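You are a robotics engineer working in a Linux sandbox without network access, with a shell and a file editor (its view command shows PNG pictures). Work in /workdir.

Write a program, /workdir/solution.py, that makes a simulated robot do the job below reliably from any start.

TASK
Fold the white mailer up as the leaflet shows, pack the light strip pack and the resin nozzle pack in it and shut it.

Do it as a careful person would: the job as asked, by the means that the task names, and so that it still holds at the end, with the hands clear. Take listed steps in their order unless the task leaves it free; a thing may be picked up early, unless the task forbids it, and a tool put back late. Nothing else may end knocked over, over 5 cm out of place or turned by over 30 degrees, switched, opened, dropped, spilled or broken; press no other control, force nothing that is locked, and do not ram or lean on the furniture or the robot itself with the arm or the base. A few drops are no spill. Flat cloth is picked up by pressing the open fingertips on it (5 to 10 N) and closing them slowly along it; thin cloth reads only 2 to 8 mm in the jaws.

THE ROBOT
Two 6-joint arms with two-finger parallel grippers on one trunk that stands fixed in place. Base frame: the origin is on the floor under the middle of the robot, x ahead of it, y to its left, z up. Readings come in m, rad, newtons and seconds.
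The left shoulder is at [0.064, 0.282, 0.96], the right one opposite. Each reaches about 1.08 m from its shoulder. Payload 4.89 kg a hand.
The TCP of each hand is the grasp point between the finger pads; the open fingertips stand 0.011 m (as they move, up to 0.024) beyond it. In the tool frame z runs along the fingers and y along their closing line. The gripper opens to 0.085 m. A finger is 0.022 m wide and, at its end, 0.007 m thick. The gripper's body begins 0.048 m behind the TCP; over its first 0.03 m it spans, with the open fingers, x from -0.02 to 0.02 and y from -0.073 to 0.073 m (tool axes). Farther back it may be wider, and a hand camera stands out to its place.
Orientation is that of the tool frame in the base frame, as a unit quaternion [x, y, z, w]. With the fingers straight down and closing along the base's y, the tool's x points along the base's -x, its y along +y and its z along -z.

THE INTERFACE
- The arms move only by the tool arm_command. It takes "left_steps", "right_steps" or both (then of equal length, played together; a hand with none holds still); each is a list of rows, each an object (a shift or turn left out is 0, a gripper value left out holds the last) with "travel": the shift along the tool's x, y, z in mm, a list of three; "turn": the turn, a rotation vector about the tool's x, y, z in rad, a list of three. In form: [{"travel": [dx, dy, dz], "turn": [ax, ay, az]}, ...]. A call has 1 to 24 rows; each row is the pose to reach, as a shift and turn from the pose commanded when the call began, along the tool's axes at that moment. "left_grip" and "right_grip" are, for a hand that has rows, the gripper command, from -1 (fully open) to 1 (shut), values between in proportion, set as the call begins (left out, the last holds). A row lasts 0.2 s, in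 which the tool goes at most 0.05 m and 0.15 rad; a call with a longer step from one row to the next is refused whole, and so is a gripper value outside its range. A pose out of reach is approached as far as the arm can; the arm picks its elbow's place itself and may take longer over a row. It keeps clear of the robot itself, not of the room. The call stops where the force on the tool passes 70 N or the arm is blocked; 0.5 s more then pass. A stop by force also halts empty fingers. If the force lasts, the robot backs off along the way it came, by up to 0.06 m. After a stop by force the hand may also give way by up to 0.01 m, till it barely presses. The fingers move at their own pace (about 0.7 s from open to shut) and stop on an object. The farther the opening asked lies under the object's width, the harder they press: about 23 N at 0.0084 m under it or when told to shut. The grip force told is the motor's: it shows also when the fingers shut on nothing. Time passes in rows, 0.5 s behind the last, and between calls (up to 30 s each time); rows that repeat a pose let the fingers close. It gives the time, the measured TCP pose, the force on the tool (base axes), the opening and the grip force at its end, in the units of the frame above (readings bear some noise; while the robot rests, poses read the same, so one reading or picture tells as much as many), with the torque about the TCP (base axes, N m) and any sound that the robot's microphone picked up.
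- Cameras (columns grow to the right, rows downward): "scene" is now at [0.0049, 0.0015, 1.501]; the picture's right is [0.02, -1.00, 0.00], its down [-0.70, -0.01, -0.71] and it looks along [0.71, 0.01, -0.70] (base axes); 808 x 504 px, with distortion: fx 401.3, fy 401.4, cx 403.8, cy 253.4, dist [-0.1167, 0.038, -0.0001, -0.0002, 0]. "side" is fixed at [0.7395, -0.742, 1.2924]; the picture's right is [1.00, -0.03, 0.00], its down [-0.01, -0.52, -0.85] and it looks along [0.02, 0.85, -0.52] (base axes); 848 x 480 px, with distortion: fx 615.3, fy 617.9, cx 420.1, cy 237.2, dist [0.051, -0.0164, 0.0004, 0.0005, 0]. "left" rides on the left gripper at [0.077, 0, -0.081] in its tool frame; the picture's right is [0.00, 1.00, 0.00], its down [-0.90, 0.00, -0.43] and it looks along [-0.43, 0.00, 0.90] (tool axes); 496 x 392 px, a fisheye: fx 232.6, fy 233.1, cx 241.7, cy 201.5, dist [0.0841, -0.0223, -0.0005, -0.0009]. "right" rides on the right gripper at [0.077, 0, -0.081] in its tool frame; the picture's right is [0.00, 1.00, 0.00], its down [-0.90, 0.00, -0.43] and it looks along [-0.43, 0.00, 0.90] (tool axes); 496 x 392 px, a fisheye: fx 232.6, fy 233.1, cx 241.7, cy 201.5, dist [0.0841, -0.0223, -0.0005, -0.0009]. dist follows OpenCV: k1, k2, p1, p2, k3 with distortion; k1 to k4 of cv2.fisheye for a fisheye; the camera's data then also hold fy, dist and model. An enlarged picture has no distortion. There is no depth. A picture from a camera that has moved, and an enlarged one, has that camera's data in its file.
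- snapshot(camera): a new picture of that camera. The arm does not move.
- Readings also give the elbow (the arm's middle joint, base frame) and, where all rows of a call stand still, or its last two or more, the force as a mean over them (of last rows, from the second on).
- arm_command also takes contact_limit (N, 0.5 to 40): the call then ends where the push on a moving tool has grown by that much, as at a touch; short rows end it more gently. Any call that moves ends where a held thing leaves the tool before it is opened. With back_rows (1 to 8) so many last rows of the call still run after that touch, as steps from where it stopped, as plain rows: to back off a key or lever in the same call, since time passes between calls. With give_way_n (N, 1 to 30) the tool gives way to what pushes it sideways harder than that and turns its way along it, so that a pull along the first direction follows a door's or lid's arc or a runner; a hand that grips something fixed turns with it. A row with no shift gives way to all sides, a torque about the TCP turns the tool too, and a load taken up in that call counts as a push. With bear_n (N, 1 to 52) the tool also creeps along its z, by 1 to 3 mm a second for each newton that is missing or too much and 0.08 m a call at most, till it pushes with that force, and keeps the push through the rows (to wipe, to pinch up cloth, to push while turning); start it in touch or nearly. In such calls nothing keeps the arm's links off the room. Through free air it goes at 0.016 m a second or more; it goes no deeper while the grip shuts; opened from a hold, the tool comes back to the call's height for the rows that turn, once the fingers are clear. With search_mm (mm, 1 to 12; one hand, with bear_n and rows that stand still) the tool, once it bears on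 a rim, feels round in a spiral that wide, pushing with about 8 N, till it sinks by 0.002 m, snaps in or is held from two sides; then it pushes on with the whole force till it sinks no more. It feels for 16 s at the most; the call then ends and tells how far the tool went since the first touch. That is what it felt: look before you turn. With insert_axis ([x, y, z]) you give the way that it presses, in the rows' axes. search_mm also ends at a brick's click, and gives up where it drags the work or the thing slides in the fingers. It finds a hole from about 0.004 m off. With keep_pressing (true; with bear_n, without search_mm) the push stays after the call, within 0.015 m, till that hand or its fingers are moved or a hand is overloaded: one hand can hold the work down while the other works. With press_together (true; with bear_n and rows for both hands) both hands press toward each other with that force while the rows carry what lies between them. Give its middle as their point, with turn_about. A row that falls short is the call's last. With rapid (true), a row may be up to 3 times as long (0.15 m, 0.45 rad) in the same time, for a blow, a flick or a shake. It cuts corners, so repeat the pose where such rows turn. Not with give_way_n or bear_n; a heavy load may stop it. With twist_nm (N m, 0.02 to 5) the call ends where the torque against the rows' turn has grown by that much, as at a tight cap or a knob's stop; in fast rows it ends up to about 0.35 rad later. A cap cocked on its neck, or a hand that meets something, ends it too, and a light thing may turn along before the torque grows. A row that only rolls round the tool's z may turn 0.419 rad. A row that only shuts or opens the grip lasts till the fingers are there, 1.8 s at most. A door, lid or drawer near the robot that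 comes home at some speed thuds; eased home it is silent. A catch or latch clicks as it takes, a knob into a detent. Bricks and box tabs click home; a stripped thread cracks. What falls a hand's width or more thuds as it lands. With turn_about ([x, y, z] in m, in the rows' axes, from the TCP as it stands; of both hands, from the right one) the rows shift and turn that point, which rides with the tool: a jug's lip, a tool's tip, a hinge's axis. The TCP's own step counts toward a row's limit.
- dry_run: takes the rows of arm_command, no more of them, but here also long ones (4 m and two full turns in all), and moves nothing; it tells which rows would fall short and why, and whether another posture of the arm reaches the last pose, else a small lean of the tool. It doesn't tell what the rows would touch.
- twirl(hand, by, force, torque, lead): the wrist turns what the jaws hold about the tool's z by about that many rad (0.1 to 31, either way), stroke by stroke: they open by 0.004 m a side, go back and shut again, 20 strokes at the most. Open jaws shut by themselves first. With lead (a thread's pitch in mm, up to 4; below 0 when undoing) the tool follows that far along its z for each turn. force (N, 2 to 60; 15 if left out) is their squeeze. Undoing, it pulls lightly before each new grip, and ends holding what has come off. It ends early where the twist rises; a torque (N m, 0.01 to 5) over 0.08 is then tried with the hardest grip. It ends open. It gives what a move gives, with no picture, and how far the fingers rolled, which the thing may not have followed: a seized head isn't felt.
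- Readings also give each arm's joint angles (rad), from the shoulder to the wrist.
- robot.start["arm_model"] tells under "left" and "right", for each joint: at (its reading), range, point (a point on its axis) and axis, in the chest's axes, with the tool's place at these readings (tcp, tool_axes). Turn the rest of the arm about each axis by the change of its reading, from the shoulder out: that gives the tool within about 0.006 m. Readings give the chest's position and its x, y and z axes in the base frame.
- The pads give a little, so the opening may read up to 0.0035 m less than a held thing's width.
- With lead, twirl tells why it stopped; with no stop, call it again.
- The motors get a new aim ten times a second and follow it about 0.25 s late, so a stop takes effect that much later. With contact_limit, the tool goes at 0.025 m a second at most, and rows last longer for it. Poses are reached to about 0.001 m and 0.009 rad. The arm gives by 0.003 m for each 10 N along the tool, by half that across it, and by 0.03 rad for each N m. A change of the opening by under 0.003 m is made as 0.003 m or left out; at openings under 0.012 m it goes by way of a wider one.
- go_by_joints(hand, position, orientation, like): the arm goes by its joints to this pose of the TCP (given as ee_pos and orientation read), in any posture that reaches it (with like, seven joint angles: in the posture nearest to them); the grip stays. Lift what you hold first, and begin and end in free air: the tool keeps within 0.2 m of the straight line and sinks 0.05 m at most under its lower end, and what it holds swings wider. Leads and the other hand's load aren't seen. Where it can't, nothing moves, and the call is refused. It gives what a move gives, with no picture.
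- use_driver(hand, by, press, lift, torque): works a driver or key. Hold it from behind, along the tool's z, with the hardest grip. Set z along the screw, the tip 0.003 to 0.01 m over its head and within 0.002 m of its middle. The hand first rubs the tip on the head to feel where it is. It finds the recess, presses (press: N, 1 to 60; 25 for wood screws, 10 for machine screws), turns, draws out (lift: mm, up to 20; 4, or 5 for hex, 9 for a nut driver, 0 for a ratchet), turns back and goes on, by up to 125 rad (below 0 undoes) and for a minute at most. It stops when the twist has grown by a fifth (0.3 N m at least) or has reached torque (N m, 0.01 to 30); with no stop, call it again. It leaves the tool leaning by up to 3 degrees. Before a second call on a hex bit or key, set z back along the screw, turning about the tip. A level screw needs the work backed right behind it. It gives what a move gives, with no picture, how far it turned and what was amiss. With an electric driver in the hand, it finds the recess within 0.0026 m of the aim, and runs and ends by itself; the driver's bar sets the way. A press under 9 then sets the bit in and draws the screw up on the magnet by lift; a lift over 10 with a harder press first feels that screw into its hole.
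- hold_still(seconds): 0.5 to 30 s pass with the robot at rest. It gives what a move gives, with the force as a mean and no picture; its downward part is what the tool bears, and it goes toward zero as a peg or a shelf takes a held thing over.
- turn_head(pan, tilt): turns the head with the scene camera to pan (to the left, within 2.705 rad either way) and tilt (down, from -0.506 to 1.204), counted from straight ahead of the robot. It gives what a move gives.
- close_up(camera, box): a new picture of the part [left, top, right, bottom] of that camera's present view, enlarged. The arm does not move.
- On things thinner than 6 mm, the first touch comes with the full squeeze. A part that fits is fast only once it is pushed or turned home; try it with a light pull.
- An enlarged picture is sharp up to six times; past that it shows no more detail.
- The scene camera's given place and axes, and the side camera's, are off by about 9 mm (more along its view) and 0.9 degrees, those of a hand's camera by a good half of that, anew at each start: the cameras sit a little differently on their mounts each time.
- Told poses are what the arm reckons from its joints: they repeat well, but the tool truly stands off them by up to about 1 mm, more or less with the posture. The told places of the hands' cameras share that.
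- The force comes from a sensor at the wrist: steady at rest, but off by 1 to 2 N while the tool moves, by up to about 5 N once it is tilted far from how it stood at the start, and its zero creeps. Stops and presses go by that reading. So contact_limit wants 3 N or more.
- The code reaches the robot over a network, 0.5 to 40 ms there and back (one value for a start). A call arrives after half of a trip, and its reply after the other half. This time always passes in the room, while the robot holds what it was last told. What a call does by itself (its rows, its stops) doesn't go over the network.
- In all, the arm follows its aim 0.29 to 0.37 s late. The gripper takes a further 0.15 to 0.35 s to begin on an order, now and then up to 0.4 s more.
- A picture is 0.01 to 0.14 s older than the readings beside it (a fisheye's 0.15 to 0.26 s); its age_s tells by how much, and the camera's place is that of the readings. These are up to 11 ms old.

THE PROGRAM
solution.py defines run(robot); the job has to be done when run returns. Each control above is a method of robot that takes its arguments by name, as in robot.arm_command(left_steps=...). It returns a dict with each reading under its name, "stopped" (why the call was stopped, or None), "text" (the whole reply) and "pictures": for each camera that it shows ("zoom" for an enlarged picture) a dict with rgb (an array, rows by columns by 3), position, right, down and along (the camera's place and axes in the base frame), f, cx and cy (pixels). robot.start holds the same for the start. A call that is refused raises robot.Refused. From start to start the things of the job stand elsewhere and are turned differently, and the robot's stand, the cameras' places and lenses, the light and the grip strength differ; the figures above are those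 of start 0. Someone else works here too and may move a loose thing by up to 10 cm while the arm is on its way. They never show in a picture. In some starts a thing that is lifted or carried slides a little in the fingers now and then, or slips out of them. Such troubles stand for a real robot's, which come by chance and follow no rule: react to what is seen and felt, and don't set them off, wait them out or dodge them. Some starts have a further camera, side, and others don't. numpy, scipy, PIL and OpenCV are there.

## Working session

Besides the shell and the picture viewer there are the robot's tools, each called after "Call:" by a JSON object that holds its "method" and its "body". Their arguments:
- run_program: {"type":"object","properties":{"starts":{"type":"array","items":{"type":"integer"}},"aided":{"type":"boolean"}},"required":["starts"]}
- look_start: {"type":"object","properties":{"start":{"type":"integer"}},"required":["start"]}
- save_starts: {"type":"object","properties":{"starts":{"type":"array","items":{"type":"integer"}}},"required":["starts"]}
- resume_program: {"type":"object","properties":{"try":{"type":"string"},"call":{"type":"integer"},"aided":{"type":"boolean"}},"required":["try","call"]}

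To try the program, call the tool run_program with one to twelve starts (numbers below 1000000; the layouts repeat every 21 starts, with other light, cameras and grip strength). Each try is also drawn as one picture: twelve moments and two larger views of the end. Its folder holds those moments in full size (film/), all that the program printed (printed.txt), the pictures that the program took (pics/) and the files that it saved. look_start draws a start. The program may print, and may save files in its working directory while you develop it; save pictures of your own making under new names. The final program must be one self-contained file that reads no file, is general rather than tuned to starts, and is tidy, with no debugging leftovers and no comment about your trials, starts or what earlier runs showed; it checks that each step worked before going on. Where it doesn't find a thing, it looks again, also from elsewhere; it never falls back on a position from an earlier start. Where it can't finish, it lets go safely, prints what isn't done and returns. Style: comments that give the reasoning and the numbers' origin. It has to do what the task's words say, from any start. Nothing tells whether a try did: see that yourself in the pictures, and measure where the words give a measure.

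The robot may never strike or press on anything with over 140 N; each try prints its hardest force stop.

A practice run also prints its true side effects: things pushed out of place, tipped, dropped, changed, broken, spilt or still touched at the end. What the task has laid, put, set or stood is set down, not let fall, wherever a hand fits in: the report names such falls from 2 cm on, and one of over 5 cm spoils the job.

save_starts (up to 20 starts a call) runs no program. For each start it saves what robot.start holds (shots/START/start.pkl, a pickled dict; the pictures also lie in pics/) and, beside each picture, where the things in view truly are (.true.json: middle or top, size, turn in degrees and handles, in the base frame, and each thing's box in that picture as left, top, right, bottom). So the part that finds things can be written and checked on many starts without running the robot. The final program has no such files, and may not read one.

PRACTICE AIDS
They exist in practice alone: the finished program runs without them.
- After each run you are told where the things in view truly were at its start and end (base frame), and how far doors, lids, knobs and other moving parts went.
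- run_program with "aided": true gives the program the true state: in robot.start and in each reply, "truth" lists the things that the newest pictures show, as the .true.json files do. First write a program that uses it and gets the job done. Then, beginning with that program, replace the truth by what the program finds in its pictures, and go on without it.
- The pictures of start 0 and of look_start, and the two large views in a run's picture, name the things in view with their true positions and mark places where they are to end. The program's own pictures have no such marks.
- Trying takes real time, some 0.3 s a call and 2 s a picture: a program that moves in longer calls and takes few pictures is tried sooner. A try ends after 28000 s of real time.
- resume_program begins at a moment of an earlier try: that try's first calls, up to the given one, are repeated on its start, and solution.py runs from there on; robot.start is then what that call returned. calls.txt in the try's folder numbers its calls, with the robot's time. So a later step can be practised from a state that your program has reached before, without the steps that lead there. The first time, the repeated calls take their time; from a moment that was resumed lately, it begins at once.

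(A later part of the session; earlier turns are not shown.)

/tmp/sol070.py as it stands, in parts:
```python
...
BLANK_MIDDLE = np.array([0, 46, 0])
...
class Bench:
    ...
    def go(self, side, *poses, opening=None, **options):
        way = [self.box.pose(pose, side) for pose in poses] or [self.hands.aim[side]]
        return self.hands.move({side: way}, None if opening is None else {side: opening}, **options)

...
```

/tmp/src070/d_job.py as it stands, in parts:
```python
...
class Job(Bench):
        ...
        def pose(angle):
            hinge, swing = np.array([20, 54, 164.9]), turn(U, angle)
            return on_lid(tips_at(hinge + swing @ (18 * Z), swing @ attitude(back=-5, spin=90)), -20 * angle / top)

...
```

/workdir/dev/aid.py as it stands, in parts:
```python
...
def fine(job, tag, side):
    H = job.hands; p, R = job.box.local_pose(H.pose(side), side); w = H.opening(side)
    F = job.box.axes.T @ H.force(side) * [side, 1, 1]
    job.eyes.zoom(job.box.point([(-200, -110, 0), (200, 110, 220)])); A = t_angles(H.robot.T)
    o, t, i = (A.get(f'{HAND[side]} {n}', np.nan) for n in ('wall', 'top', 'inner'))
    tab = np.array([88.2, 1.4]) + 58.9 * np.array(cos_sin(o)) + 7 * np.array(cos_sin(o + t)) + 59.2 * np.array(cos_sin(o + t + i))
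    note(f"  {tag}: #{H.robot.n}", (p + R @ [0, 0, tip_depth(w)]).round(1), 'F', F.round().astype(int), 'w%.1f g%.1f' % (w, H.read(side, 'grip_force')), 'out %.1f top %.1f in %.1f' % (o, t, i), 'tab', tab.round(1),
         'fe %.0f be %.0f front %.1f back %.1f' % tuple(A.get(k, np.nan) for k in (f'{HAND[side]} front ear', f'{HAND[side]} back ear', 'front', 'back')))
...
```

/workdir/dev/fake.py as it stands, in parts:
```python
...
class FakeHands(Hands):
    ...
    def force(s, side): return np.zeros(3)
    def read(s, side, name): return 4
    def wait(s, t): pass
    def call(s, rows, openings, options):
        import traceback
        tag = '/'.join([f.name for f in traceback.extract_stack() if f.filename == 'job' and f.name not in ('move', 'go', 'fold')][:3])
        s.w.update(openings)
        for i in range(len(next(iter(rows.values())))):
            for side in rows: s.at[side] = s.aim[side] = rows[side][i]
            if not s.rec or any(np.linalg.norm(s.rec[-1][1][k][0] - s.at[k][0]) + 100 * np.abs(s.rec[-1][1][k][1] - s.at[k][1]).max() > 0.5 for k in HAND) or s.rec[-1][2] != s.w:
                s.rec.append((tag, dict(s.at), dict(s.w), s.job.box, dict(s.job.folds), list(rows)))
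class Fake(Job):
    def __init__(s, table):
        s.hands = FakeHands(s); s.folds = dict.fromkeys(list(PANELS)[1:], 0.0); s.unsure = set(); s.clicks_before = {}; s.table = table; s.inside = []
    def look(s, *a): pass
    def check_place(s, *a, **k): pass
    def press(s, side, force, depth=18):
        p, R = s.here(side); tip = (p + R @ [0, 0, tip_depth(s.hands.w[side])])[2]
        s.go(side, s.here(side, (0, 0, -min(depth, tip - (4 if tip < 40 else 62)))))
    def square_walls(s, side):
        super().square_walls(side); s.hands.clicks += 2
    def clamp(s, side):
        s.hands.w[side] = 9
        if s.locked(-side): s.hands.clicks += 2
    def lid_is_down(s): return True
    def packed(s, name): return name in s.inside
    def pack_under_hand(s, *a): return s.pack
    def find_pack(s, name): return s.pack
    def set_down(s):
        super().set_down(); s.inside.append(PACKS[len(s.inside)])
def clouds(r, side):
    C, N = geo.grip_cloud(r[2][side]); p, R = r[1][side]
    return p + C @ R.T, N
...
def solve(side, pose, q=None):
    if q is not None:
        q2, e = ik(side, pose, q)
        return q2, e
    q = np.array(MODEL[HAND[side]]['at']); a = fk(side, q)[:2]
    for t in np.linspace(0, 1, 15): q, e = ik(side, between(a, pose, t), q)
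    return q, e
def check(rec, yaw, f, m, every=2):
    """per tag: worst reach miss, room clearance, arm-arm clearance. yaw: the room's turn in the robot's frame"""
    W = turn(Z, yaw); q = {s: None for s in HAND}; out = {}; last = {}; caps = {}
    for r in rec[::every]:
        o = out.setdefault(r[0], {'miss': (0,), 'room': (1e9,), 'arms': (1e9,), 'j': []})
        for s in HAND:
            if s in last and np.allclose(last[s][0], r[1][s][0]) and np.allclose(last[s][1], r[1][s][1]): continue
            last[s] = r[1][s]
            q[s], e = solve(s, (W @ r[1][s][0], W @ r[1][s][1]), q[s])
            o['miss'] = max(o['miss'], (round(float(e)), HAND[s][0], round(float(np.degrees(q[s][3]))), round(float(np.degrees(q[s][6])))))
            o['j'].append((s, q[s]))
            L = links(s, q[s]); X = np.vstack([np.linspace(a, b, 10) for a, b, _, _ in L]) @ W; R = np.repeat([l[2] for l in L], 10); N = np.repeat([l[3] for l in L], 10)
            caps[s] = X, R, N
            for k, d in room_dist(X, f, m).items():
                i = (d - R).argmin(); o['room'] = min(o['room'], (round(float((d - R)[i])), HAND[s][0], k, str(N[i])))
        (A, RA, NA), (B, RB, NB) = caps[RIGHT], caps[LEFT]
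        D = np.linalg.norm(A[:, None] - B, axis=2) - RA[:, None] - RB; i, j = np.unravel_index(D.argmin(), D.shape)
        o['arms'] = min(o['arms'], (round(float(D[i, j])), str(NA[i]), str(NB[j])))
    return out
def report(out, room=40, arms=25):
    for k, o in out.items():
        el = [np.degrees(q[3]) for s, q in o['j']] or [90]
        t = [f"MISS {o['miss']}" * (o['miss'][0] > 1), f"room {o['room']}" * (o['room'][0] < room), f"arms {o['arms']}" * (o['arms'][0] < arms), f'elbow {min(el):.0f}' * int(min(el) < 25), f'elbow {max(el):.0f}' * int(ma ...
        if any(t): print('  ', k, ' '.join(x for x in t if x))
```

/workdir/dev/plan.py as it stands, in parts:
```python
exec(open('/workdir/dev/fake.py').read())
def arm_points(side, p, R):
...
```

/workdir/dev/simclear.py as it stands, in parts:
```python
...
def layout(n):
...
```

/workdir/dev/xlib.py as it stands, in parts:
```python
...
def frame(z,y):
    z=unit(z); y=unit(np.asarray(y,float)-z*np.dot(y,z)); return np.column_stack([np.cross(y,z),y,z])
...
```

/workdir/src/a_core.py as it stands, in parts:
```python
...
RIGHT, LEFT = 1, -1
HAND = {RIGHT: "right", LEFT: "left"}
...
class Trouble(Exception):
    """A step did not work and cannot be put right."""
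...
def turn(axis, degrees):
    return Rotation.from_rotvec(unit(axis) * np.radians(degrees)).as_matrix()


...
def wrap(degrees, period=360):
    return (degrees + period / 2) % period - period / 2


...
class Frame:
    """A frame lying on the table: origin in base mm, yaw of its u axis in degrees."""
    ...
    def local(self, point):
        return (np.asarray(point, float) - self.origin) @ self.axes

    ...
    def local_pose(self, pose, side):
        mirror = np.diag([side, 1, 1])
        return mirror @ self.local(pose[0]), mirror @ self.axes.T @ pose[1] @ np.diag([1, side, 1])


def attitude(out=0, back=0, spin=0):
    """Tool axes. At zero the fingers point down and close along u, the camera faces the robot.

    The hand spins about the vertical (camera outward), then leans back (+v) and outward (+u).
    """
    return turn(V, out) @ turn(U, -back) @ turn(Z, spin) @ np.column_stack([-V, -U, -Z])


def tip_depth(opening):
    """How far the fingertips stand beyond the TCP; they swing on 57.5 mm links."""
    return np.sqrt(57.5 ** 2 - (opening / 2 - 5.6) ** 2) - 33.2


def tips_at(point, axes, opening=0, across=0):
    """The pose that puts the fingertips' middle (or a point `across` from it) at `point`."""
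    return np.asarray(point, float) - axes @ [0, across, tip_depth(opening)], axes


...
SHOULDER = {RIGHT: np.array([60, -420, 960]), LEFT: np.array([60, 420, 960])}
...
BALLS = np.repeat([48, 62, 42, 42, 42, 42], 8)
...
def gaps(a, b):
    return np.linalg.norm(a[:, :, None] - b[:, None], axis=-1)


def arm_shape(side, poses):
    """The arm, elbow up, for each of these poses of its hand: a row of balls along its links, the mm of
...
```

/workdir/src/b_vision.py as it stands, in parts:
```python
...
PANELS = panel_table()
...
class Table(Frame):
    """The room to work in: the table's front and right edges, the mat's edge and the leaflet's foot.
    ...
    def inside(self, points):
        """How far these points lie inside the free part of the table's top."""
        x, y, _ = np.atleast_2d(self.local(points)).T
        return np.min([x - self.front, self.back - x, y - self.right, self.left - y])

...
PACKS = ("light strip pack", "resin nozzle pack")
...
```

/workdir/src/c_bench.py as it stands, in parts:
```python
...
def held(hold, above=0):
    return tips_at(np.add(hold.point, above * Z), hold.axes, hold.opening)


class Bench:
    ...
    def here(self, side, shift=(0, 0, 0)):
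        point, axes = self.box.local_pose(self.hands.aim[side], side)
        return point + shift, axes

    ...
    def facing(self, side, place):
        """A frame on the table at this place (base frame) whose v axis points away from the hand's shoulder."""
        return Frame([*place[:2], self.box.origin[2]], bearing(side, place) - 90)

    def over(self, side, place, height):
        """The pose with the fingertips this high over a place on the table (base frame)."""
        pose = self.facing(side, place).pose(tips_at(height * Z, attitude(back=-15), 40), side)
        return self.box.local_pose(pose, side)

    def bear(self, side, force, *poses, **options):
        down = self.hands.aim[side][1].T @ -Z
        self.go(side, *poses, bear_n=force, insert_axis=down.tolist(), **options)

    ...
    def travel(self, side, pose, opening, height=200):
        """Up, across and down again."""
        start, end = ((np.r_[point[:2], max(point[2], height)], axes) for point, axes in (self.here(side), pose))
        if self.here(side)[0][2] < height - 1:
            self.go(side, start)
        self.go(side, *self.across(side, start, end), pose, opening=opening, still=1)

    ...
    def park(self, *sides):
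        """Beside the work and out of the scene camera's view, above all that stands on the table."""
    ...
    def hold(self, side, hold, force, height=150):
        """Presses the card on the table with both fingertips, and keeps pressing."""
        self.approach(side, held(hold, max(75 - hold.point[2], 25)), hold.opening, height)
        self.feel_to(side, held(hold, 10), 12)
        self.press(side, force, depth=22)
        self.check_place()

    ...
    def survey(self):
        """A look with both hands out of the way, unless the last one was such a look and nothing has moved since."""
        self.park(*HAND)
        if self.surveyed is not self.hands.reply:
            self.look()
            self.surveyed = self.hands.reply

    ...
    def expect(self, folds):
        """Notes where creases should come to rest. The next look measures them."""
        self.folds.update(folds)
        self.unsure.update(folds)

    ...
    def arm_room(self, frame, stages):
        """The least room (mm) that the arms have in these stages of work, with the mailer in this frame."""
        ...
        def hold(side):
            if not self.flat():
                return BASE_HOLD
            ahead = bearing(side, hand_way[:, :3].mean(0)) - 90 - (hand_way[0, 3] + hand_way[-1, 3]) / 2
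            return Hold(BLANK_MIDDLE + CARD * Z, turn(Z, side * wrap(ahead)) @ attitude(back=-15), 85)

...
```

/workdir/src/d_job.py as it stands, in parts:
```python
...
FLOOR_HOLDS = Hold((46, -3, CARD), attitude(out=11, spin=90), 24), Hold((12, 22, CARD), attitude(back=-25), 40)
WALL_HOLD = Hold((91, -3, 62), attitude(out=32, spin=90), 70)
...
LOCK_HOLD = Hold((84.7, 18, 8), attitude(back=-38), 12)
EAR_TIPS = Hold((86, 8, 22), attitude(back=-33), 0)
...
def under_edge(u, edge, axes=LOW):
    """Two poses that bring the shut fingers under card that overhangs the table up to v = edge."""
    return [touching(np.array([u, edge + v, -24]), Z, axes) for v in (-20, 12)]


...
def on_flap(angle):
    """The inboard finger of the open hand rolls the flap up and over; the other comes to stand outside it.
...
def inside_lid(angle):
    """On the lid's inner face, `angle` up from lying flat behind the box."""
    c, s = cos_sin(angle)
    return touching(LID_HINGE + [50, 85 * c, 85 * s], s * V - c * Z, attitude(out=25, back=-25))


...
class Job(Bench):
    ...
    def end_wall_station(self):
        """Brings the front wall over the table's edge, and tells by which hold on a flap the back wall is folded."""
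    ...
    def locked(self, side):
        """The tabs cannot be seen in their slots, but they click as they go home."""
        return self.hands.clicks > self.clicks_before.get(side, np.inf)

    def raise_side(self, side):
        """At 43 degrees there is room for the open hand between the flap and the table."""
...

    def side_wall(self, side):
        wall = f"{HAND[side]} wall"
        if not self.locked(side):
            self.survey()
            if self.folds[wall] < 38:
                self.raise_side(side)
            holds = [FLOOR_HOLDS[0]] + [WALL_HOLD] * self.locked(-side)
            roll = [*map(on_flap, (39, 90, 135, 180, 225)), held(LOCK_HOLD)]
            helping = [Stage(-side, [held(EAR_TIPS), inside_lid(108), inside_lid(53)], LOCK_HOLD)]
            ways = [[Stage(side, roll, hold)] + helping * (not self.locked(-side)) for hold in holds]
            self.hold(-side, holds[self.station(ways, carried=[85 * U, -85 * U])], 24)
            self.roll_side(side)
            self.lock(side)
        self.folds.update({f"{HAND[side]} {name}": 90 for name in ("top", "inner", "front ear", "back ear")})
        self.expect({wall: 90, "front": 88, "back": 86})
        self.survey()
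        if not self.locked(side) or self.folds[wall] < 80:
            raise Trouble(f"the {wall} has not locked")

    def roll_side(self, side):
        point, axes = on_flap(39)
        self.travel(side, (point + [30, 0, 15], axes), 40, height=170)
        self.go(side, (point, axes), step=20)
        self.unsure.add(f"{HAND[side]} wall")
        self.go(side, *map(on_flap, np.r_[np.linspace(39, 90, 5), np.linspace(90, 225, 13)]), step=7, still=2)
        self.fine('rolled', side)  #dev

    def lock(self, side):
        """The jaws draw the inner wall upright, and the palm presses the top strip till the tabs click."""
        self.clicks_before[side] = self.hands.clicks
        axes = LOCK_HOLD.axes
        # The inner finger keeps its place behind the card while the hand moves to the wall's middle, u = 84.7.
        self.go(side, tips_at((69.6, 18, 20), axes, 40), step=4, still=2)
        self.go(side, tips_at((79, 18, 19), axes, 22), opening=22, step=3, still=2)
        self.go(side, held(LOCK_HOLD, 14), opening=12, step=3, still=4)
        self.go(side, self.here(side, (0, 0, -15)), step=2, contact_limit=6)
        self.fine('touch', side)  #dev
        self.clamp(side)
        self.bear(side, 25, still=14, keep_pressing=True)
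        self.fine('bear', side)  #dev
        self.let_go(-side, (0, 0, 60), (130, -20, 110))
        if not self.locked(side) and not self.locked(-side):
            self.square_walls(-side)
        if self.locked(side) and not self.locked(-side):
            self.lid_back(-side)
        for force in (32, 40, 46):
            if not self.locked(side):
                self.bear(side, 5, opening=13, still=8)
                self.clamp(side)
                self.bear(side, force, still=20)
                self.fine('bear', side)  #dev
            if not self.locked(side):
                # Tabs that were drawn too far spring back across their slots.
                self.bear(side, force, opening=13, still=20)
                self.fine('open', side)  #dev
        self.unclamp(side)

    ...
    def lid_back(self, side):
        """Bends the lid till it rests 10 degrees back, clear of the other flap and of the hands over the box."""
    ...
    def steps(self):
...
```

```bash
cd /workdir; python3 - <<'EOF'
p='/workdir/src/d_job.py'; s=open(p).read()
old=s[s.index('    def side_wall(self, side):'):s.index('    def lock(self, side):')]
new='''    def side_wall(self, side):
        wall, top, inner, *ears = (f"{HAND[side]} {name}" for name in ("wall", "top", "inner", "front ear", "back ear"))
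        if not self.locked(side):
            self.survey()
            if self.folds[wall] < 38:
                self.raise_side(side)
            holds = [FLOOR_HOLDS[0]] + [WALL_HOLD] * self.locked(-side)
            roll = [*map(on_flap, (39, 90, 135, 180, 225)), held(LOCK_HOLD)]
            helping = Stage(-side, [held(EAR_TIPS), inside_lid(108), inside_lid(53)], LOCK_HOLD)
            ways = [[Stage(side, roll, hold), helping] for hold in holds]
            self.hold(-side, holds[self.station(ways, carried=[85 * U, -85 * U])], 24)
            self.expect(dict.fromkeys((wall, top, inner), 50))
            self.roll_side(side)
            self.lock(side)
        if self.locked(side):
            self.folds.update(dict.fromkeys((top, inner, *ears), 90))
            self.unsure -= {top, inner}
            self.expect({wall: 90, "front": 88, "back": 86})
            self.survey()
        if not self.locked(side) or self.folds[wall] < 80:
            raise Trouble(f"the {wall} has not locked")

    def roll_side(self, side):
        point, axes = on_flap(39)
        self.travel(side, (point + [30, 0, 15], axes), 40, height=170)
        self.go(side, (point, axes), step=20)
        self.go(side, *map(on_flap, np.r_[np.linspace(39, 90, 5), np.linspace(90, 225, 13)]), step=7, still=2)
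        self.fine('rolled', side)  #dev

'''
s=s.replace(old,new)
s=s.replace('''        if self.locked(side) and not self.locked(-side):
            self.lid_back(-side)
''','')
s=s.replace('''                self.bear(side, force, still=20)
''','''                self.bear(side, force, still=20, keep_pressing=True)
''')
s=s.replace('''                self.bear(side, force, opening=13, still=20)
                self.fine('open', side)  #dev
''','''                self.bear(side, force, opening=13, still=20, keep_pressing=True)
                self.fine('open', side)  #dev
        if self.locked(side) and self.folds["lid"] > -5:
            self.lid_back(-side)
''')
open(p,'w').write(s)

p='/workdir/dev/fake.py'; s=open(p).read()
old=s[s.index('class Fake(Job):'):s.index('def clouds(')]
new='''LAYOUTS = pickle.load(open('/workdir/dev/layouts.pkl', 'rb'))
LAYOUTS[20] = dict(box=(836, 41, -42), packs=dict(zip(PACKS, ((701, -288, 0), (833, -247, 0)))), table=dict(front=640, left=337, right=-343, back=1106), turn=45)
class Fake(Job):
    def __init__(s, lay):
        s.hands = FakeHands(s); s.folds = dict.fromkeys(list(PANELS)[1:], 0.0); s.unsure = set(); s.clicks_before = {}; s.inside = []; s.surveyed = None; s.ev = []
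        s.turn = lay.get('turn', 0); s.lead = LEFT if s.turn > 18 else RIGHT; s.loose = {}
        t = s.table = Table.__new__(Table); Frame.__init__(t, 730 * Z, s.turn)
        for k in ('front', 'left', 'right', 'back'): setattr(t, k, lay['table'][k])
        s.box = Frame(t.point((*lay['box'][:2], 0)), lay['box'][2] + s.turn)
        s.packs = {k: Frame(t.point((*v[:2], 0)), v[2] + s.turn) for k, v in lay['packs'].items()}
        for h in HAND: s.hands.at[h] = (SHOULDER[h] + turn(Z, s.turn / 2) @ [550, 60 * h, 60], turn(Z, -90) @ attitude())
        s.hands.aim = dict(s.hands.at)
    def look(s, *a): s.unsure = set()
    def calibrate(s):
        side = s.lead; over = s.facing(side, s.box.point(BLANK_MIDDLE))
        for place, axes in (((100, -50, 170), attitude(out=15, back=-15, spin=80)), ((-70, -50, 180), attitude(back=-15, spin=-80)), ((0, -90, 170), attitude(back=-15))):
            s.travel(side, s.box.local_pose(over.pose((np.array(place), axes), side), side), 85, 0)
        s.park(side)
    def lay_out(s):
        s.park(*HAND); s.calibrate(); s.end_wall_station(); s.calibrate()
    def check_place(s, *a, **k): pass
    def where(s, f): return '(%d,%d,%d)' % (s.table.local(f.origin)[0] - s.table.front, s.table.local(f.origin)[1], wrap(f.yaw - s.table.yaw + 90))
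    def station(s, ways, skew=None, carried=()):
        k = super().station(ways, skew, carried); s.ev.append('%s#%d:%d' % (s.where(s.box), k, s.arm_room(s.box, ways[k]))); return k
    def drag(s, way): s.ev.append('d'); super().drag(way)
    def slide(s, goal): s.ev.append('s'); super().slide(goal)
    def press(s, side, force, depth=18):
        p, R = s.here(side); tip = (p + R @ [0, 0, tip_depth(s.hands.w[side])])[2]
        s.go(side, s.here(side, (0, 0, -min(depth, tip - (4 if tip < 40 else 62)))))
    def square_walls(s, side):
        super().square_walls(side); s.hands.clicks += 2
    def clamp(s, side):
        s.hands.w[side] = 9
        if s.locked(-side): s.hands.clicks += 2
    def lid_is_down(s): return True
    def packed(s, name): return name in s.inside
    def pack_under_hand(s, name, *a): return s.packs[name]
    def find_pack(s, name): return s.packs[name]
    def pick(s, name, pack): s.held = name; super().pick(name, pack)
    def short_of(s, *a): return 0
    def set_down(s):
        p, R = s.hands.aim[s.lead]; super().set_down(); q = p + R @ [0, 0, 18]
        if np.abs(s.box.local(q)[:2]).max() < 50: s.inside.append(s.held); del s.packs[s.held]
        else: s.packs[s.held] = Frame([*q[:2], 730], np.degrees(np.arctan2(R[1, 0], R[0, 0])) + 90); s.ev.append(s.held[0].upper() + s.where(s.packs[s.held]))
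'''
s=s.replace(old,new)
s=s.replace("def read(s, side, name): return 4","def read(s, side, name): return 4")
s=s.replace("        s.w.update(openings)\n","        s.w.update(openings); s.reply = {'time_s': 0}\n")
s=s.replace("list(rows)))","list(rows), dict(s.job.packs)))")
s=s.replace("q[s], e = solve(s, (W @ r[1][s][0], W @ r[1][s][1]), q[s])","q[s], e = solve(s, r[1][s], q[s])")
open(p,'w').write(s)
EOF
cat > dev/dry.py <<'EOF'
"""dry.py layout... : plays the whole job on the stand-in"""
exec(open('/workdir/dev/fake.py').read())
import time
def play(n, verbose=True):
    job = Fake(LAYOUTS[n]); t0 = time.time()
    for name, step in job.steps():
        try: step()
        except Trouble as e: job.ev.append('FAIL %s: %s' % (name, e)); break
        job.ev.append('|')
    if verbose: print(n, job.table.front, job.table.left, ' '.join(job.ev), '%.0fs' % (time.time() - t0))
    return job
if __name__ == '__main__':
    for a in sys.argv[1:]:
        if a.isdigit():
            job = play(int(a))
            if '-c' in sys.argv: report(check(job.hands.rec, job.turn, job.table.front, job.table.left), room=15, arms=10)
EOF
python3 dev/dry.py 0 20 -c
```

```text
0 590 287 FAIL lay the blank at the table's edge: there is no place on the table where both arms can do this 0s
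20 640 337 R(192,-290,0) d d (22,39,0)#2:25 | (22,39,0)#2:25 | L(82,-300,0) s (42,24,-45)#0:20 | L(332,-300,0) R(362,-190,0) s (122,-35,-15)#2:23 | s (22,98,0)#0:27 s (82,24,-15)#0:23 | s (22,-291,0)#1:27 s (82,-66,-45)#1:20 | s (82,98,0)#0:52 | (82,98,0)#0:52 | s (122,-66,-75)#0:13 | FAIL fold the lid's left wing: there is no place on the table where both arms can do this 10s
   park elbow 152
   travel elbow 150
   end_wall_station/station/shift elbow 151
   ears/station/shift elbow 158
   ears/ear/swing arms (5, 'w3', 'upper') elbow 153
   side_wall/raise_side/station elbow 156
   side_wall/raise_side/hold elbow 152
   side_wall/raise_side/lift arms (-43, 'elbow', 'elbow') elbow 154
   side_wall/raise_side/let_go room (6, 'r', 'bottle', 'w1') elbow 152
   side_wall/station/survey MISS (77, 'l', 164, 16) elbow 164
   side_wall/station/shift elbow 158
   side_wall/lock/square_walls elbow 155
   side_wall/lock/unclamp elbow 25
   pack_in/station/shift elbow 154
   pack_in elbow 150
   pack_in/nudge/approach elbow 150
   pack_in/nudge elbow 150
   wings/station/shift elbow 154
```

```bash
cd /workdir; cat >> dev/dry.py <<'EOF'
def explain(job, frame, stages):
    """the tightest margins, by name"""
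    out = []; T = job.table
    for k, (side, poses, hold) in enumerate(stages):
        arms = {side: arm_shape(side, [frame.pose(p, side) for p in poses])}
        if hold:
            arms[-side] = arm_shape(-side, [frame.pose(held(hold, 20), -side)])
            g = gaps(arms[side][0], arms[-side][0]) - BALLS[:, None] - BALLS; i = np.unravel_index(g.argmin(), g.shape)
            out.append((g.min(), f'st{k} arms pose{i[0]} {i[1] // 8},{i[2] // 8}'))
        for s, (balls, stretch, limits) in arms.items():
            x, y, z = np.moveaxis(T.local(balls), -1, 0)
            G = dict(table=np.maximum(T.front - x, z), leaflet=np.maximum(T.back - x, z - 300) - 10, counter=np.maximum(y - T.right + 185, z - 135) - 10, bottle=np.maximum(y - T.right + 270, z - 330) - 10, stand=np.maximum(balls[..., 0] - 200, balls[..., 2] - 800) - 10)
            for n, g in G.items():
                g = g - BALLS; i = np.unravel_index(g.argmin(), g.shape); out.append((g.min(), f'st{k} {HAND[s][0]} {n} pose{i[0]} link{i[1] // 8}'))
            out += [(stretch.min(), f'st{k} {HAND[s][0]} far pose{stretch.argmin()}'), (limits.min(), f'st{k} {HAND[s][0]} limit pose{limits.argmin()}')]
    return ['%.0f %s' % o for o in sorted(out)[:3]]
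EOF
cat > /tmp/a1.py <<'EOF'
__name__='x'
exec(open('/workdir/dev/dry.py').read())
job=Fake(LAYOUTS[0]); print(vars(job.table))
def station(ways,skew=None,carried=()):
    for w in ways: print(explain(job, job.table.place(job.table.front+22, job.table.left-238), w))
    return 0
job.station=station
job.end_wall_station()
EOF
python3 /tmp/a1.py; python3 -c "
import pickle
for n,l in pickle.load(open('/workdir/dev/layouts.pkl','rb')).items(): print(n,{k:round(v) for k,v in l['table'].items() if k!='corners'})"
```

```text
{'origin': array([  0.,   0., 730.]), 'yaw': 0, 'axes': array([[1., 0., 0.],
       [0., 1., 0.],
       [0., 0., 1.]]), 'front': 590, 'left': 287, 'right': -393, 'back': np.float64(1024.5)}
['-29 st0 l stand pose0 link4', '-29 st1 l stand pose0 link4', '51 st3 r table pose0 link5']
['-29 st0 l stand pose0 link4', '-29 st1 l stand pose0 link4', '51 st3 r table pose0 link5']
['-29 st0 l stand pose0 link4', '-29 st1 l stand pose0 link4', '51 st3 r table pose0 link5']
0 {'left': 287, 'front': 590, 'right': -393, 'back': 1024}
1 {'left': 137, 'front': 640, 'right': -543, 'back': 1091}
2 {'left': 237, 'front': 590, 'right': -443, 'back': 1052}
3 {'left': 237, 'front': 640, 'right': -443, 'back': 1091}
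4 {'left': 287, 'front': 590, 'right': -393, 'back': 1054}
5 {'left': 287, 'front': 590, 'right': -393, 'back': 1066}
6 {'left': 287, 'front': 590, 'right': -393, 'back': 1060}
7 {'left': 287, 'front': 590, 'right': -393, 'back': 1046}
8 {'left': 287, 'front': 590, 'right': -393, 'back': 1007}
9 {'left': 287, 'front': 590, 'right': -393, 'back': 1041}
10 {'left': 287, 'front': 590, 'right': -393, 'back': 1050}
11 {'left': 287, 'front': 690, 'right': -393, 'back': 1134}
12 {'left': 287, 'front': 590, 'right': -393, 'back': 1023}
13 {'left': 287, 'front': 590, 'right': -393, 'back': 1048}
14 {'left': 237, 'front': 640, 'right': -443, 'back': 1084}
15 {'left': 237, 'front': 590, 'right': -443, 'back': 1051}
16 {'left': 287, 'front': 590, 'right': -393, 'back': 1044}
17 {'left': 287, 'front': 590, 'right': -393, 'back': 1034}
18 {'left': 237, 'front': 590, 'right': -443, 'back': 1026}
19 {'left': 187, 'front': 590, 'right': -493, 'back': 1054}
```

```bash
cd /workdir; cat > /tmp/a1.py <<'EOF'
__name__='x'
exec(open('/workdir/dev/dry.py').read())
job=Fake(LAYOUTS[0]); f=job.table.place(612,49)
for s in HAND:
    b=arm_shape(s,[f.pose(under_edge(35,-113)[0],s)])[0][0]; print(b[[16,23,24,31,32,39,40,47]].round())
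    q,e=solve(s,f.pose(under_edge(35,-113)[0],s)); print(np.degrees(q).round(),e, fk(s,q)[2].round())
EOF
python3 /tmp/a1.py; ls runs | tail -20; ls runs/070_start201 runs/070_start201/film
```

```text
[[ 356. -231. 1197.]
 [ 334. -245.  806.]
 [ 359. -283.  806.]
 [ 266. -138.  806.]
 [ 236. -157.  771.]
 [ 326.  -99.  876.]
 [ 297. -120.  912.]
 [ 413.  -37.  768.]]
[ 32.  56.   0. 128. 229.  87.  42.] 0.019280321843477475 [[  60. -420.  960.]
 [ -12. -302.  960.]
 [ -12. -302.  960.]
 [ 357. -229. 1197.]
 [ 332. -245.  806.]
 [ 265. -137.  806.]
 [ 383.  -59.  805.]]
[[ 401.  306. 1184.]
 [ 297.  341.  807.]
 [ 311.  384.  807.]
 [ 257.  220.  807.]
 [ 223.  232.  773.]
 [ 326.  197.  876.]
 [ 297.  218.  912.]
 [ 413.  135.  768.]]
[ 17.  58.   0. 139. 240.  77.  32.] 0.027673316968658938 [[  60.  420.  960.]
 [  19.  288.  960.]
 [  19.  288.  960.]
 [ 404.  306. 1182.]
 [ 294.  340.  808.]
 [ 256.  219.  808.]
 [ 383.  156.  805.]]
069_start117
069_start118
069_start119
069_start120
070_start200
070_start201
070_start202
070_start203
070_start204
070_start205
070_start206
070_start207
070_start208
070_start210
070_start211
070_start212
071_start208
072_start208
073_start208
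074_start208
runs/070_start201:
calls.txt
film
film.png
pics
printed.txt
solution.py

runs/070_start201/film:
00_0s.png
01_34s.png
02_63s.png
03_108s.png
04_161s.png
05_229s.png
06_290s.png
07_413s.png
08_569s.png
09_706s.png
10_828s.png
11_940s.png
```

```bash
cd /workdir; sed -i 's/np.maximum(balls\[..., 0\] - 200, balls\[..., 2\] - 800) - 10/np.maximum(balls[..., 0] - 160, balls[..., 2] - 800)/' src/b_vision.py dev/dry.py; grep -n "balls\[..., 0\]" src/b_vision.py; for n in 0 1 3 11 19 18; do python3 dev/dry.py $n -c & done; wait
```

```text
367:                np.maximum(balls[..., 0] - 160, balls[..., 2] - 800)]
19 590 187 d (22,-51,0)#0:34 | (22,-51,0)#0:34 | (22,-51,0)#0:49 | (22,-51,0)#0:49 | (22,-51,0)#0:39 (22,-51,0)#0:43 | (22,-51,0)#0:39 (22,-51,0)#0:43 | s (82,-51,0)#0:77 | (82,-51,0)#0:77 | (82,-51,0)#0:83 | (82,-51,0)#0:74 | (82,-51,0)#0:3 | 2s
   side_wall/station/survey elbow 151
1 640 137 d d (22,-101,0)#0:51 | (22,-101,0)#0:51 | (22,-101,0)#0:49 | (22,-101,0)#0:49 | (22,-101,0)#0:39 (22,-101,0)#0:43 | (22,-101,0)#0:39 (22,-101,0)#0:43 | s (82,-101,0)#0:77 | (82,-101,0)#0:77 | (82,-101,0)#0:28 | (82,-101,0)#0:71 | (82,-101,0)#0:3 | 2s
   wings/hold_tuck/feel_to elbow 19
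   wings/hold_tuck/pinch elbow 23
18 590 237 L(342,-220,0) d (22,-1,0)#0:27 | (22,-1,0)#0:27 | (22,-1,0)#0:49 | (22,-1,0)#0:49 | (22,-1,0)#0:39 (22,-1,0)#0:43 | (22,-1,0)#0:39 (22,-1,0)#0:43 | s (82,-1,0)#0:77 | (82,-1,0)#0:77 | (82,-1,0)#0:78 | (82,-1,0)#0:78 | (82,-1,0)#0:3 | 2s
3 640 237 L(182,-350,0) d d (22,-1,0)#0:51 | (22,-1,0)#0:51 | (22,-1,0)#0:49 | (22,-1,0)#0:49 | (22,-1,0)#0:39 (22,-1,0)#0:43 | (22,-1,0)#0:39 (22,-1,0)#0:43 | s (82,-1,0)#0:77 | (82,-1,0)#0:77 | (82,-1,0)#0:79 | (82,-1,0)#0:79 | s (82,-166,0)#0:22 | 3s
0 590 287 L(162,-260,0) d d (22,49,0)#0:20 | (22,49,0)#0:20 | (22,49,0)#0:49 | (22,49,0)#0:49 | (22,49,0)#0:39 (22,49,0)#0:43 | (22,49,0)#0:39 (22,49,0)#0:43 | s (82,49,0)#0:77 | (82,49,0)#0:77 | (82,49,0)#0:74 | (82,49,0)#0:83 | s (82,-161,0)#0:21 | 4s
   side_wall/station/survey elbow 151
11 690 287 L(72,-330,0) d d d (22,-10,0)#0:8 | (22,-10,0)#0:8 | (22,-10,0)#0:40 | (22,-10,0)#0:49 | (22,-10,0)#0:39 (22,-10,0)#0:43 | (22,-10,0)#0:39 (22,-10,0)#0:1 | s (82,49,0)#0:77 | (82,49,0)#0:77 | (82,49,0)#0:33 | (82,49,0)#0:16 | s (62,-251,0)#0:12 | 8s
   end_walls/back_wall elbow 23
   end_walls/back_wall/overbend elbow 23
   side_wall/roll_side/travel room (-10, 'r', 'counter', 'w1')
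   side_wall/roll_side room (13, 'r', 'counter', 'w1')
   pack_in/pick/travel elbow 17
   wings/hold_tuck/approach elbow 19
   wings/hold_tuck/feel_to elbow 19
   wings/hold_tuck elbow 24
```

```bash
cd /workdir; ls runs | grep -E "^04[2-6]"; for d in runs/043*; do echo $d; ls $d | head -20; grep -n -i "stop\|block" $d/calls.log | head -5 | cut -c1-600; done; cat > /tmp/a1.py <<'EOF'
__name__='x'
exec(open('/workdir/dev/dry.py').read())
for n in (0,11):
  job=Fake(LAYOUTS[n]); job.folds.update(front=90,back=90)
  def station(ways,skew=None,carried=()):
    for w in ways: print(explain(job, job.table.place(job.table.front+62, job.table.left-238), w))
    raise Trouble
  job.station=station
  for f in (job.close, partial(job.wings,RIGHT), partial(job.wings,LEFT)):
    with suppress(Trouble): f()
EOF
python3 /tmp/a1.py
```

```text
042_start7
043_start11
043_start7
044_start7
045_start7
046_start8
046_start9
runs/043_start11
calls.log
calls.txt
data.pkl
film
film.png
full.log
pics
printed.txt
solution.py
state_0.pkl
state_115.pkl
state_185.pkl
state_212.pkl
state_240.pkl
state_278.pkl
16:#31 t=38.3 [1] n=7 {} {'contact_limit': 5} e=[[0.2, -0.1, 0.0]] F=[[1.0, -1.0, 0.0], [-1.0, -0.0, 0.0]] | stopped in row 7 (right hand): the force on the tool changed by as much as was asked; the commanded pose now lies on the row's line, as far along as the tool got
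22:#43 t=52.5 [1] n=7 {} {'contact_limit': 6} e=[[-0.4, -0.2, 0.0]] F=[[0.0, -1.0, 2.0], [-1.0, -0.0, -0.0]] | stopped in row 6 (right hand): the force on the tool changed by as much as was asked; the commanded pose now lies on the row's line, as far along as the tool got
26:#47 t=69.1 [1] n=24 {} {'bear_n': 14} e=[[0.0, 0.0, 0.0]] F=[[2.0, -0.0, 1.0], [-1.0, -0.0, 1.0]] | stopped in row 15 (right hand): the held thing left the tool; the commanded pose is now the measured one
29:#50 t=77.4 [1] n=4 {} {} e=[[0.0, 0.0, 0.0]] F=[[1.0, 0.0, 1.0], [-1.0, 0.0, 0.0]] | stopped in row 4 (right hand): the held thing left the tool; the commanded pose is now the measured one
35:#62 t=93.0 [1] n=7 {} {'contact_limit': 6} e=[[0.8, -0.1, 0.0]] F=[[-0.0, 0.0, 1.0], [-1.0, 1.0, 0.0]] | stopped in row 7 (right hand): the force on the tool changed by as much as was asked; the commanded pose now lies on the row's line, as far along as the tool got
runs/043_start7
calls.log
calls.txt
data.pkl
film
film.png
full.log
pics
printed.txt
solution.py
state_0.pkl
state_115.pkl
state_171.pkl
state_198.pkl
state_226.pkl
state_269.pkl
16:#31 t=39.8 [1] n=7 {} {'contact_limit': 5} e=[[0.4, 0.2, 0.0]] F=[[-1.0, 0.0, 0.0], [-1.0, 0.0, -0.0]] | stopped in row 7 (right hand): the force on the tool changed by as much as was asked; the commanded pose now lies on the row's line, as far along as the tool got
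22:#43 t=54.9 [1] n=7 {} {'contact_limit': 6} e=[[-0.4, -0.3, 0.0]] F=[[-0.0, -0.0, 1.0], [-1.0, 0.0, 1.0]] | stopped in row 7 (right hand): the force on the tool changed by as much as was asked; the commanded pose now lies on the row's line, as far along as the tool got
25:#46 t=64.3 [1] n=24 {} {'bear_n': 14} e=[[0.0, 0.0, 0.0]] F=[[1.0, 1.0, 1.0], [-1.0, -0.0, 0.0]] | stopped in row 5 (right hand): the held thing left the tool; the commanded pose is now the measured one
27:#48 t=72.6 [1] n=24 {} {'bear_n': 14} e=[[0.0, 0.0, 0.0]] F=[[0.0, 0.0, 2.0], [-0.0, 0.0, -0.0]] | stopped in row 12 (right hand): the held thing left the tool; the commanded pose is now the measured one
30:#51 t=82.4 [1] n=4 {} {} e=[[0.0, 0.0, 0.0]] F=[[-0.0, 0.0, 0.0], [-0.0, -0.0, 0.0]] | stopped in row 3 (right hand): the held thing left the tool; the commanded pose is now the measured one
['3 st0 r far pose0', '4 st0 r table pose3 link3', '65 st0 arms pose8 5,5']
['83 st0 r counter pose2 link3', '90 st0 r table pose3 link4', '97 st0 r limit pose0']
['83 st0 r counter pose2 link3', '90 st0 r table pose3 link4', '97 st0 r limit pose0']
['87 st0 l limit pose2', '93 st0 l table pose3 link4', '112 st0 l stand pose0 link0']
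['87 st0 l limit pose2', '93 st0 l table pose3 link4', '112 st0 l stand pose0 link0']
['-82 st0 r far pose0', '4 st0 r table pose3 link3', '65 st0 arms pose8 5,5']
['54 st0 r far pose0', '79 st0 l far pose0', '83 st0 r counter pose2 link3']
['54 st0 r far pose0', '83 st0 r counter pose2 link3', '91 st0 r table pose3 link4']
['33 st0 r far pose0', '54 st0 l far pose0', '88 st0 l limit pose2']
['54 st0 l far pose0', '88 st0 l limit pose2', '94 st0 l table pose3 link4']
```

```bash
cd /workdir; for d in runs/043*; do echo $d; grep -v "left the tool\|as much as" $d/calls.log | grep -i "stop\|block\|reach" | head -5 | cut -c1-500; tail -8 $d/full.log | cut -c1-250; tail -3 $d/calls.txt | cut -c1-300; done; grep -n -A22 "def roll_side" runs/043_start7/solution.py
```

```text
runs/043_start11
#272 t=529.0 [1] n=10 {1: 40} {} e=[[0.0, 0.0, 0.0]] F=[[-0.0, 0.0, -0.0], [-4.0, 2.0, 6.0]] | the right forearm leant on something, up to 64 N stops so far: 1 stopped in row 7 (right hand): the arm was blocked (forearm on something outside); the commanded pose is now the measured one
#274 t=531.9 [1] n=5 {1: 56.0} {} e=[[0.1, -0.1, 0.0]] F=[[1.0, 0.0, -0.0], [-0.0, -0.0, 3.0]] | the right forearm leant on something, up to 11 N stops so far: 1
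#275 t=533.5 [1] n=5 {} {} e=[[0.0, -0.6, -0.0]] F=[[1.0, 1.0, -0.0], [-2.0, 0.0, 3.0]] | the right forearm leant on something, up to 26 N stops so far: 1
#276 t=535.5 [-1] n=5 {-1: 18.9} {} e=[[-0.3, -0.4, -0.3]] F=[[1.0, 1.0, -1.0], [-0.0, -1.0, 3.0]] | stops so far: 1
#277 t=538.1 [-1] n=10 {} {} e=[[0.8, 0.0, -0.4]] F=[[2.0, 1.0, -1.0], [-1.0, 0.0, -2.0]] | stops so far: 1
  look #329 0.75 moved [0 0] -0.0 | box [0 1 0] -0 t0  | back:94/76 Lfe:92/85
  look #331 0.75 moved [0 0] -0.0 | box [0 1 0] -0 t0  | back:94/76 Lfe:92/85
  look #333 0.75 moved [0 0] -0.0 | box [0 1 0] -0 t0  | back:94/76 Lfe:92/85
  ears down: #341 t=611 [85  7 11] F [ 1 -7 25] w3 box [0 2 0] -0 t0 Lfe=90 Lbe=90 front=93 back=88
  look #342 0.85 moved [0 1] -0.1 | box [1 1 0] -0 t0  | front:92/93 back:88/88 Lfe:90/90 Lbe:90/90
TROUBLE a hand was stopped (stopped in row 12 (right hand): the arm was blocked; the commanded pose is now the measured one) ['side_wall:1142', 'roll_side:1210', 'travel:652', 'go:632', 'move:195']
  trouble: #344 t=616 [233  14 155] F [-1  1  0] w40 box [0 1 1] -0 t0 
END #344 real 983
342 610.9 s close_up
343 615.5 s arm_command
344 615.5 s close_up
runs/043_start7
#263 t=519.2 [1] n=10 {1: 40} {} e=[[0.0, 0.0, 0.0]] F=[[-0.0, -0.0, 2.0], [-3.0, 0.0, 2.0]] | the right forearm leant on something, up to 45 N hardest press of base, trunk or arm so far: 33 N stops so far: 1 stopped in row 7 (right hand): the arm was blocked; the commanded pose is now the measured one
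#265 t=521.3 [1] n=5 {1: 56.0} {} e=[[0.1, -0.2, 0.0]] F=[[-1.0, 0.0, 3.0], [-1.0, 1.0, 3.0]] | the right forearm leant on something, up to 16 N hardest press of base, trunk or arm so far: 33 N stops so far: 1
#266 t=522.2 [1] n=5 {} {} e=[[0.0, 0.0, 0.0]] F=[[-1.0, 0.0, 2.0], [-1.0, -0.0, 1.0]] | the right forearm leant on something, up to 43 N hardest press of base, trunk or arm so far: 33 N stops so far: 2 stopped in row 2 (right hand): the arm was blocked; the commanded pose is now the measured one
#267 t=524.3 [-1] n=5 {-1: 18.8} {} e=[[-0.7, -0.1, 0.2]] F=[[-1.0, 0.0, 2.0], [-1.0, -0.0, 0.0]] | the right forearm leant on something, up to 9 N hardest press of base, trunk or arm so far: 33 N stops so far: 2
#268 t=526.9 [-1] n=10 {} {} e=[[-0.0, 0.1, -0.4]] F=[[-1.0, 0.0, 3.0], [-1.0, 0.0, -1.0]] | the right forearm leant on something, up to 9 N hardest press of base, trunk or arm so far: 33 N stops so far: 2
  look #300 0.88 moved [0 0] 0.0 | box [0 0 0] -1 t0  | Rbe:97/85 Lbe:90/83
  felt 731.7 w25
  look #304 0.85 moved [0 0] 0.0 | box [0 1 0] -1 t0  | Rbe:96/85 Lbe:90/83
  ears down: #312 t=594 [85  7 11] F [ 1 -6 24] w3 box [0 2 0] -0 t0 Lfe=90 Lbe=89 front=93 back=89 Rfe=88
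  look #313 0.81 moved [0 1] 0.6 | box [0 1 0] -1 t0  | front:92/93 back:89/89 Rbe:96/85 Lfe:90/90 Lbe:90/89
TROUBLE a hand was stopped (stopped in row 13 (right hand): the arm was blocked; the commanded pose is now the measured one) ['side_wall:1142', 'roll_side:1210', 'travel:652', 'go:632', 'move:195']
  trouble: #315 t=599 [232  14 142] F [0 0 2] w40 box [0 1 1] -1 t0 
END #315 real 963
313 594.2 s close_up
314 598.7 s arm_command
315 598.7 s close_up
1196:    def roll_side(self, side):
1197-        def push(angle):
1198-            """`angle` counts on from the outer wall's 90 degrees through both top creases."""
1199-            outer, roll = min(angle, 90), max(angle - 90, 0)
1200-            place = np.array([88.2, 10, 1.4])
1201-            for length, slope in ((58.9, outer), (7, outer + roll / 2),
1202-                                  (np.interp(roll, (0, 90, 120, 135), (36, 30, 35, 44)), outer + roll)):
1203-                c, s = cos_sin(slope)
1204-                place = place + length * np.array([c, 0, s])
1205-            out = np.interp(angle, (40, 90, 135, 180, 210, 225), (58, 50, 40, 25, 15, 8))
1206-            return touching(place, -s * U + c * Z, attitude(out=out, back=-38), 40)
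1207-
1208-        first = min(30, self.folds[f"{HAND[side]} wall"] - 9)
1209-        start = push(first)
1210-        self.travel(side, (start[0] + [45, 0, 20], start[1]), 40, height=170)
1211-        self.go(side, start, step=20)
1212-        self.go(side, *map(push, np.r_[np.linspace(first, 90, 5), np.linspace(90, 225, 13)]), step=7, still=2)
1213-        self.log('rolled', side)  #dev
1214-
1215-    def latch(self, side):
1216-        axes = attitude(back=-38)
1217-        self.go(side, tips_at((69.6, 18, 20), axes, 40), step=4, still=2)
1218-        self.go(side, tips_at((79, 18, 19), axes, 22), opening=22, step=3, still=2)
```

```bash
cd /workdir; cat > /tmp/a1.py <<'EOF'
__name__='x'
exec(open('/workdir/dev/dry.py').read())
for n,tip in ((11,(233,14,155)),(7,(232,14,142))):
  st=pickle.load(open(f'/workdir/runs/043_start{n}/state_{278 if n==11 else 269}.pkl','rb')); print(st['box'], {k:v for k,v in st['table'].items() if k!='corners'})
  job=Fake(LAYOUTS[n]); f=Frame(*st['box'])
  print(explain(job,f,[Stage(RIGHT,[tips_at(tip,attitude(out=58,back=-38),40)],None)]))
  b=arm_shape(RIGHT,[f.pose(tips_at(tip,attitude(out=58,back=-38),40),RIGHT)])[0][0]; print(b[[16,23,24,31,32,39,40,47]].round())
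  p,a=on_flap(39); print(explain(job,f,[Stage(RIGHT,[(p+[30,0,15],a),(p,a)],None)]))
  for dy in (238,185): print(dy, explain(job,job.table.place(job.table.front+22,job.table.left-dy),[Stage(RIGHT,[(p+[30,0,15],a),(p,a)],None)]))
EOF
python3 /tmp/a1.py
```

```text
(array([721.09706082,  -1.09670588, 730.63725469]), np.float64(273.60520427618)) {'left': np.float64(288.4944717329463), 'front': np.float64(689.95637146398), 'right': np.float64(-391.0055282670537), 'back': np.float64(1144.4563714639798)}
['11 st0 r counter pose0 link2', '42 st0 r bottle pose0 link3', '112 st0 r stand pose0 link0']
[[ 330. -485. 1280.]
 [ 498. -526.  928.]
 [ 487. -569.  928.]
 [ 527. -402.  928.]
 [ 492. -394.  894.]
 [ 598. -419.  996.]
 [ 570. -455. 1017.]
 [ 685. -312.  933.]]
['-22 st0 r counter pose0 link3', '44 st0 r table pose1 link5', '63 st0 r bottle pose0 link3']
238 ['26 st0 r counter pose0 link3', '43 st0 r table pose1 link5', '111 st0 r bottle pose0 link3']
185 ['43 st0 r table pose1 link5', '72 st0 r counter pose0 link3', '112 st0 r stand pose0 link0']
(array([ 6.22594372e+02, -1.86523456e-01,  7.30767586e+02]), np.float64(-86.15786412365199)) {'left': np.float64(286.3236660851778), 'front': np.float64(590.9527177065206), 'right': np.float64(-393.1763339148222), 'back': np.float64(1037.9527177065206)}
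['2 st0 r counter pose0 link3', '50 st0 r bottle pose0 link3', '112 st0 r stand pose0 link0']
[[ 302. -491. 1300.]
 [ 392. -518.  919.]
 [ 379. -561.  919.]
 [ 428. -396.  919.]
 [ 391. -385.  888.]
 [ 501. -418.  983.]
 [ 473. -453. 1004.]
 [ 588. -310.  920.]]
['-17 st0 r counter pose0 link3', '44 st0 r table pose1 link5', '68 st0 r bottle pose0 link3']
238 ['27 st0 r counter pose0 link3', '43 st0 r table pose1 link5', '112 st0 r stand pose0 link0']
185 ['43 st0 r table pose1 link5', '71 st0 r counter pose0 link3', '112 st0 r stand pose0 link0']
```

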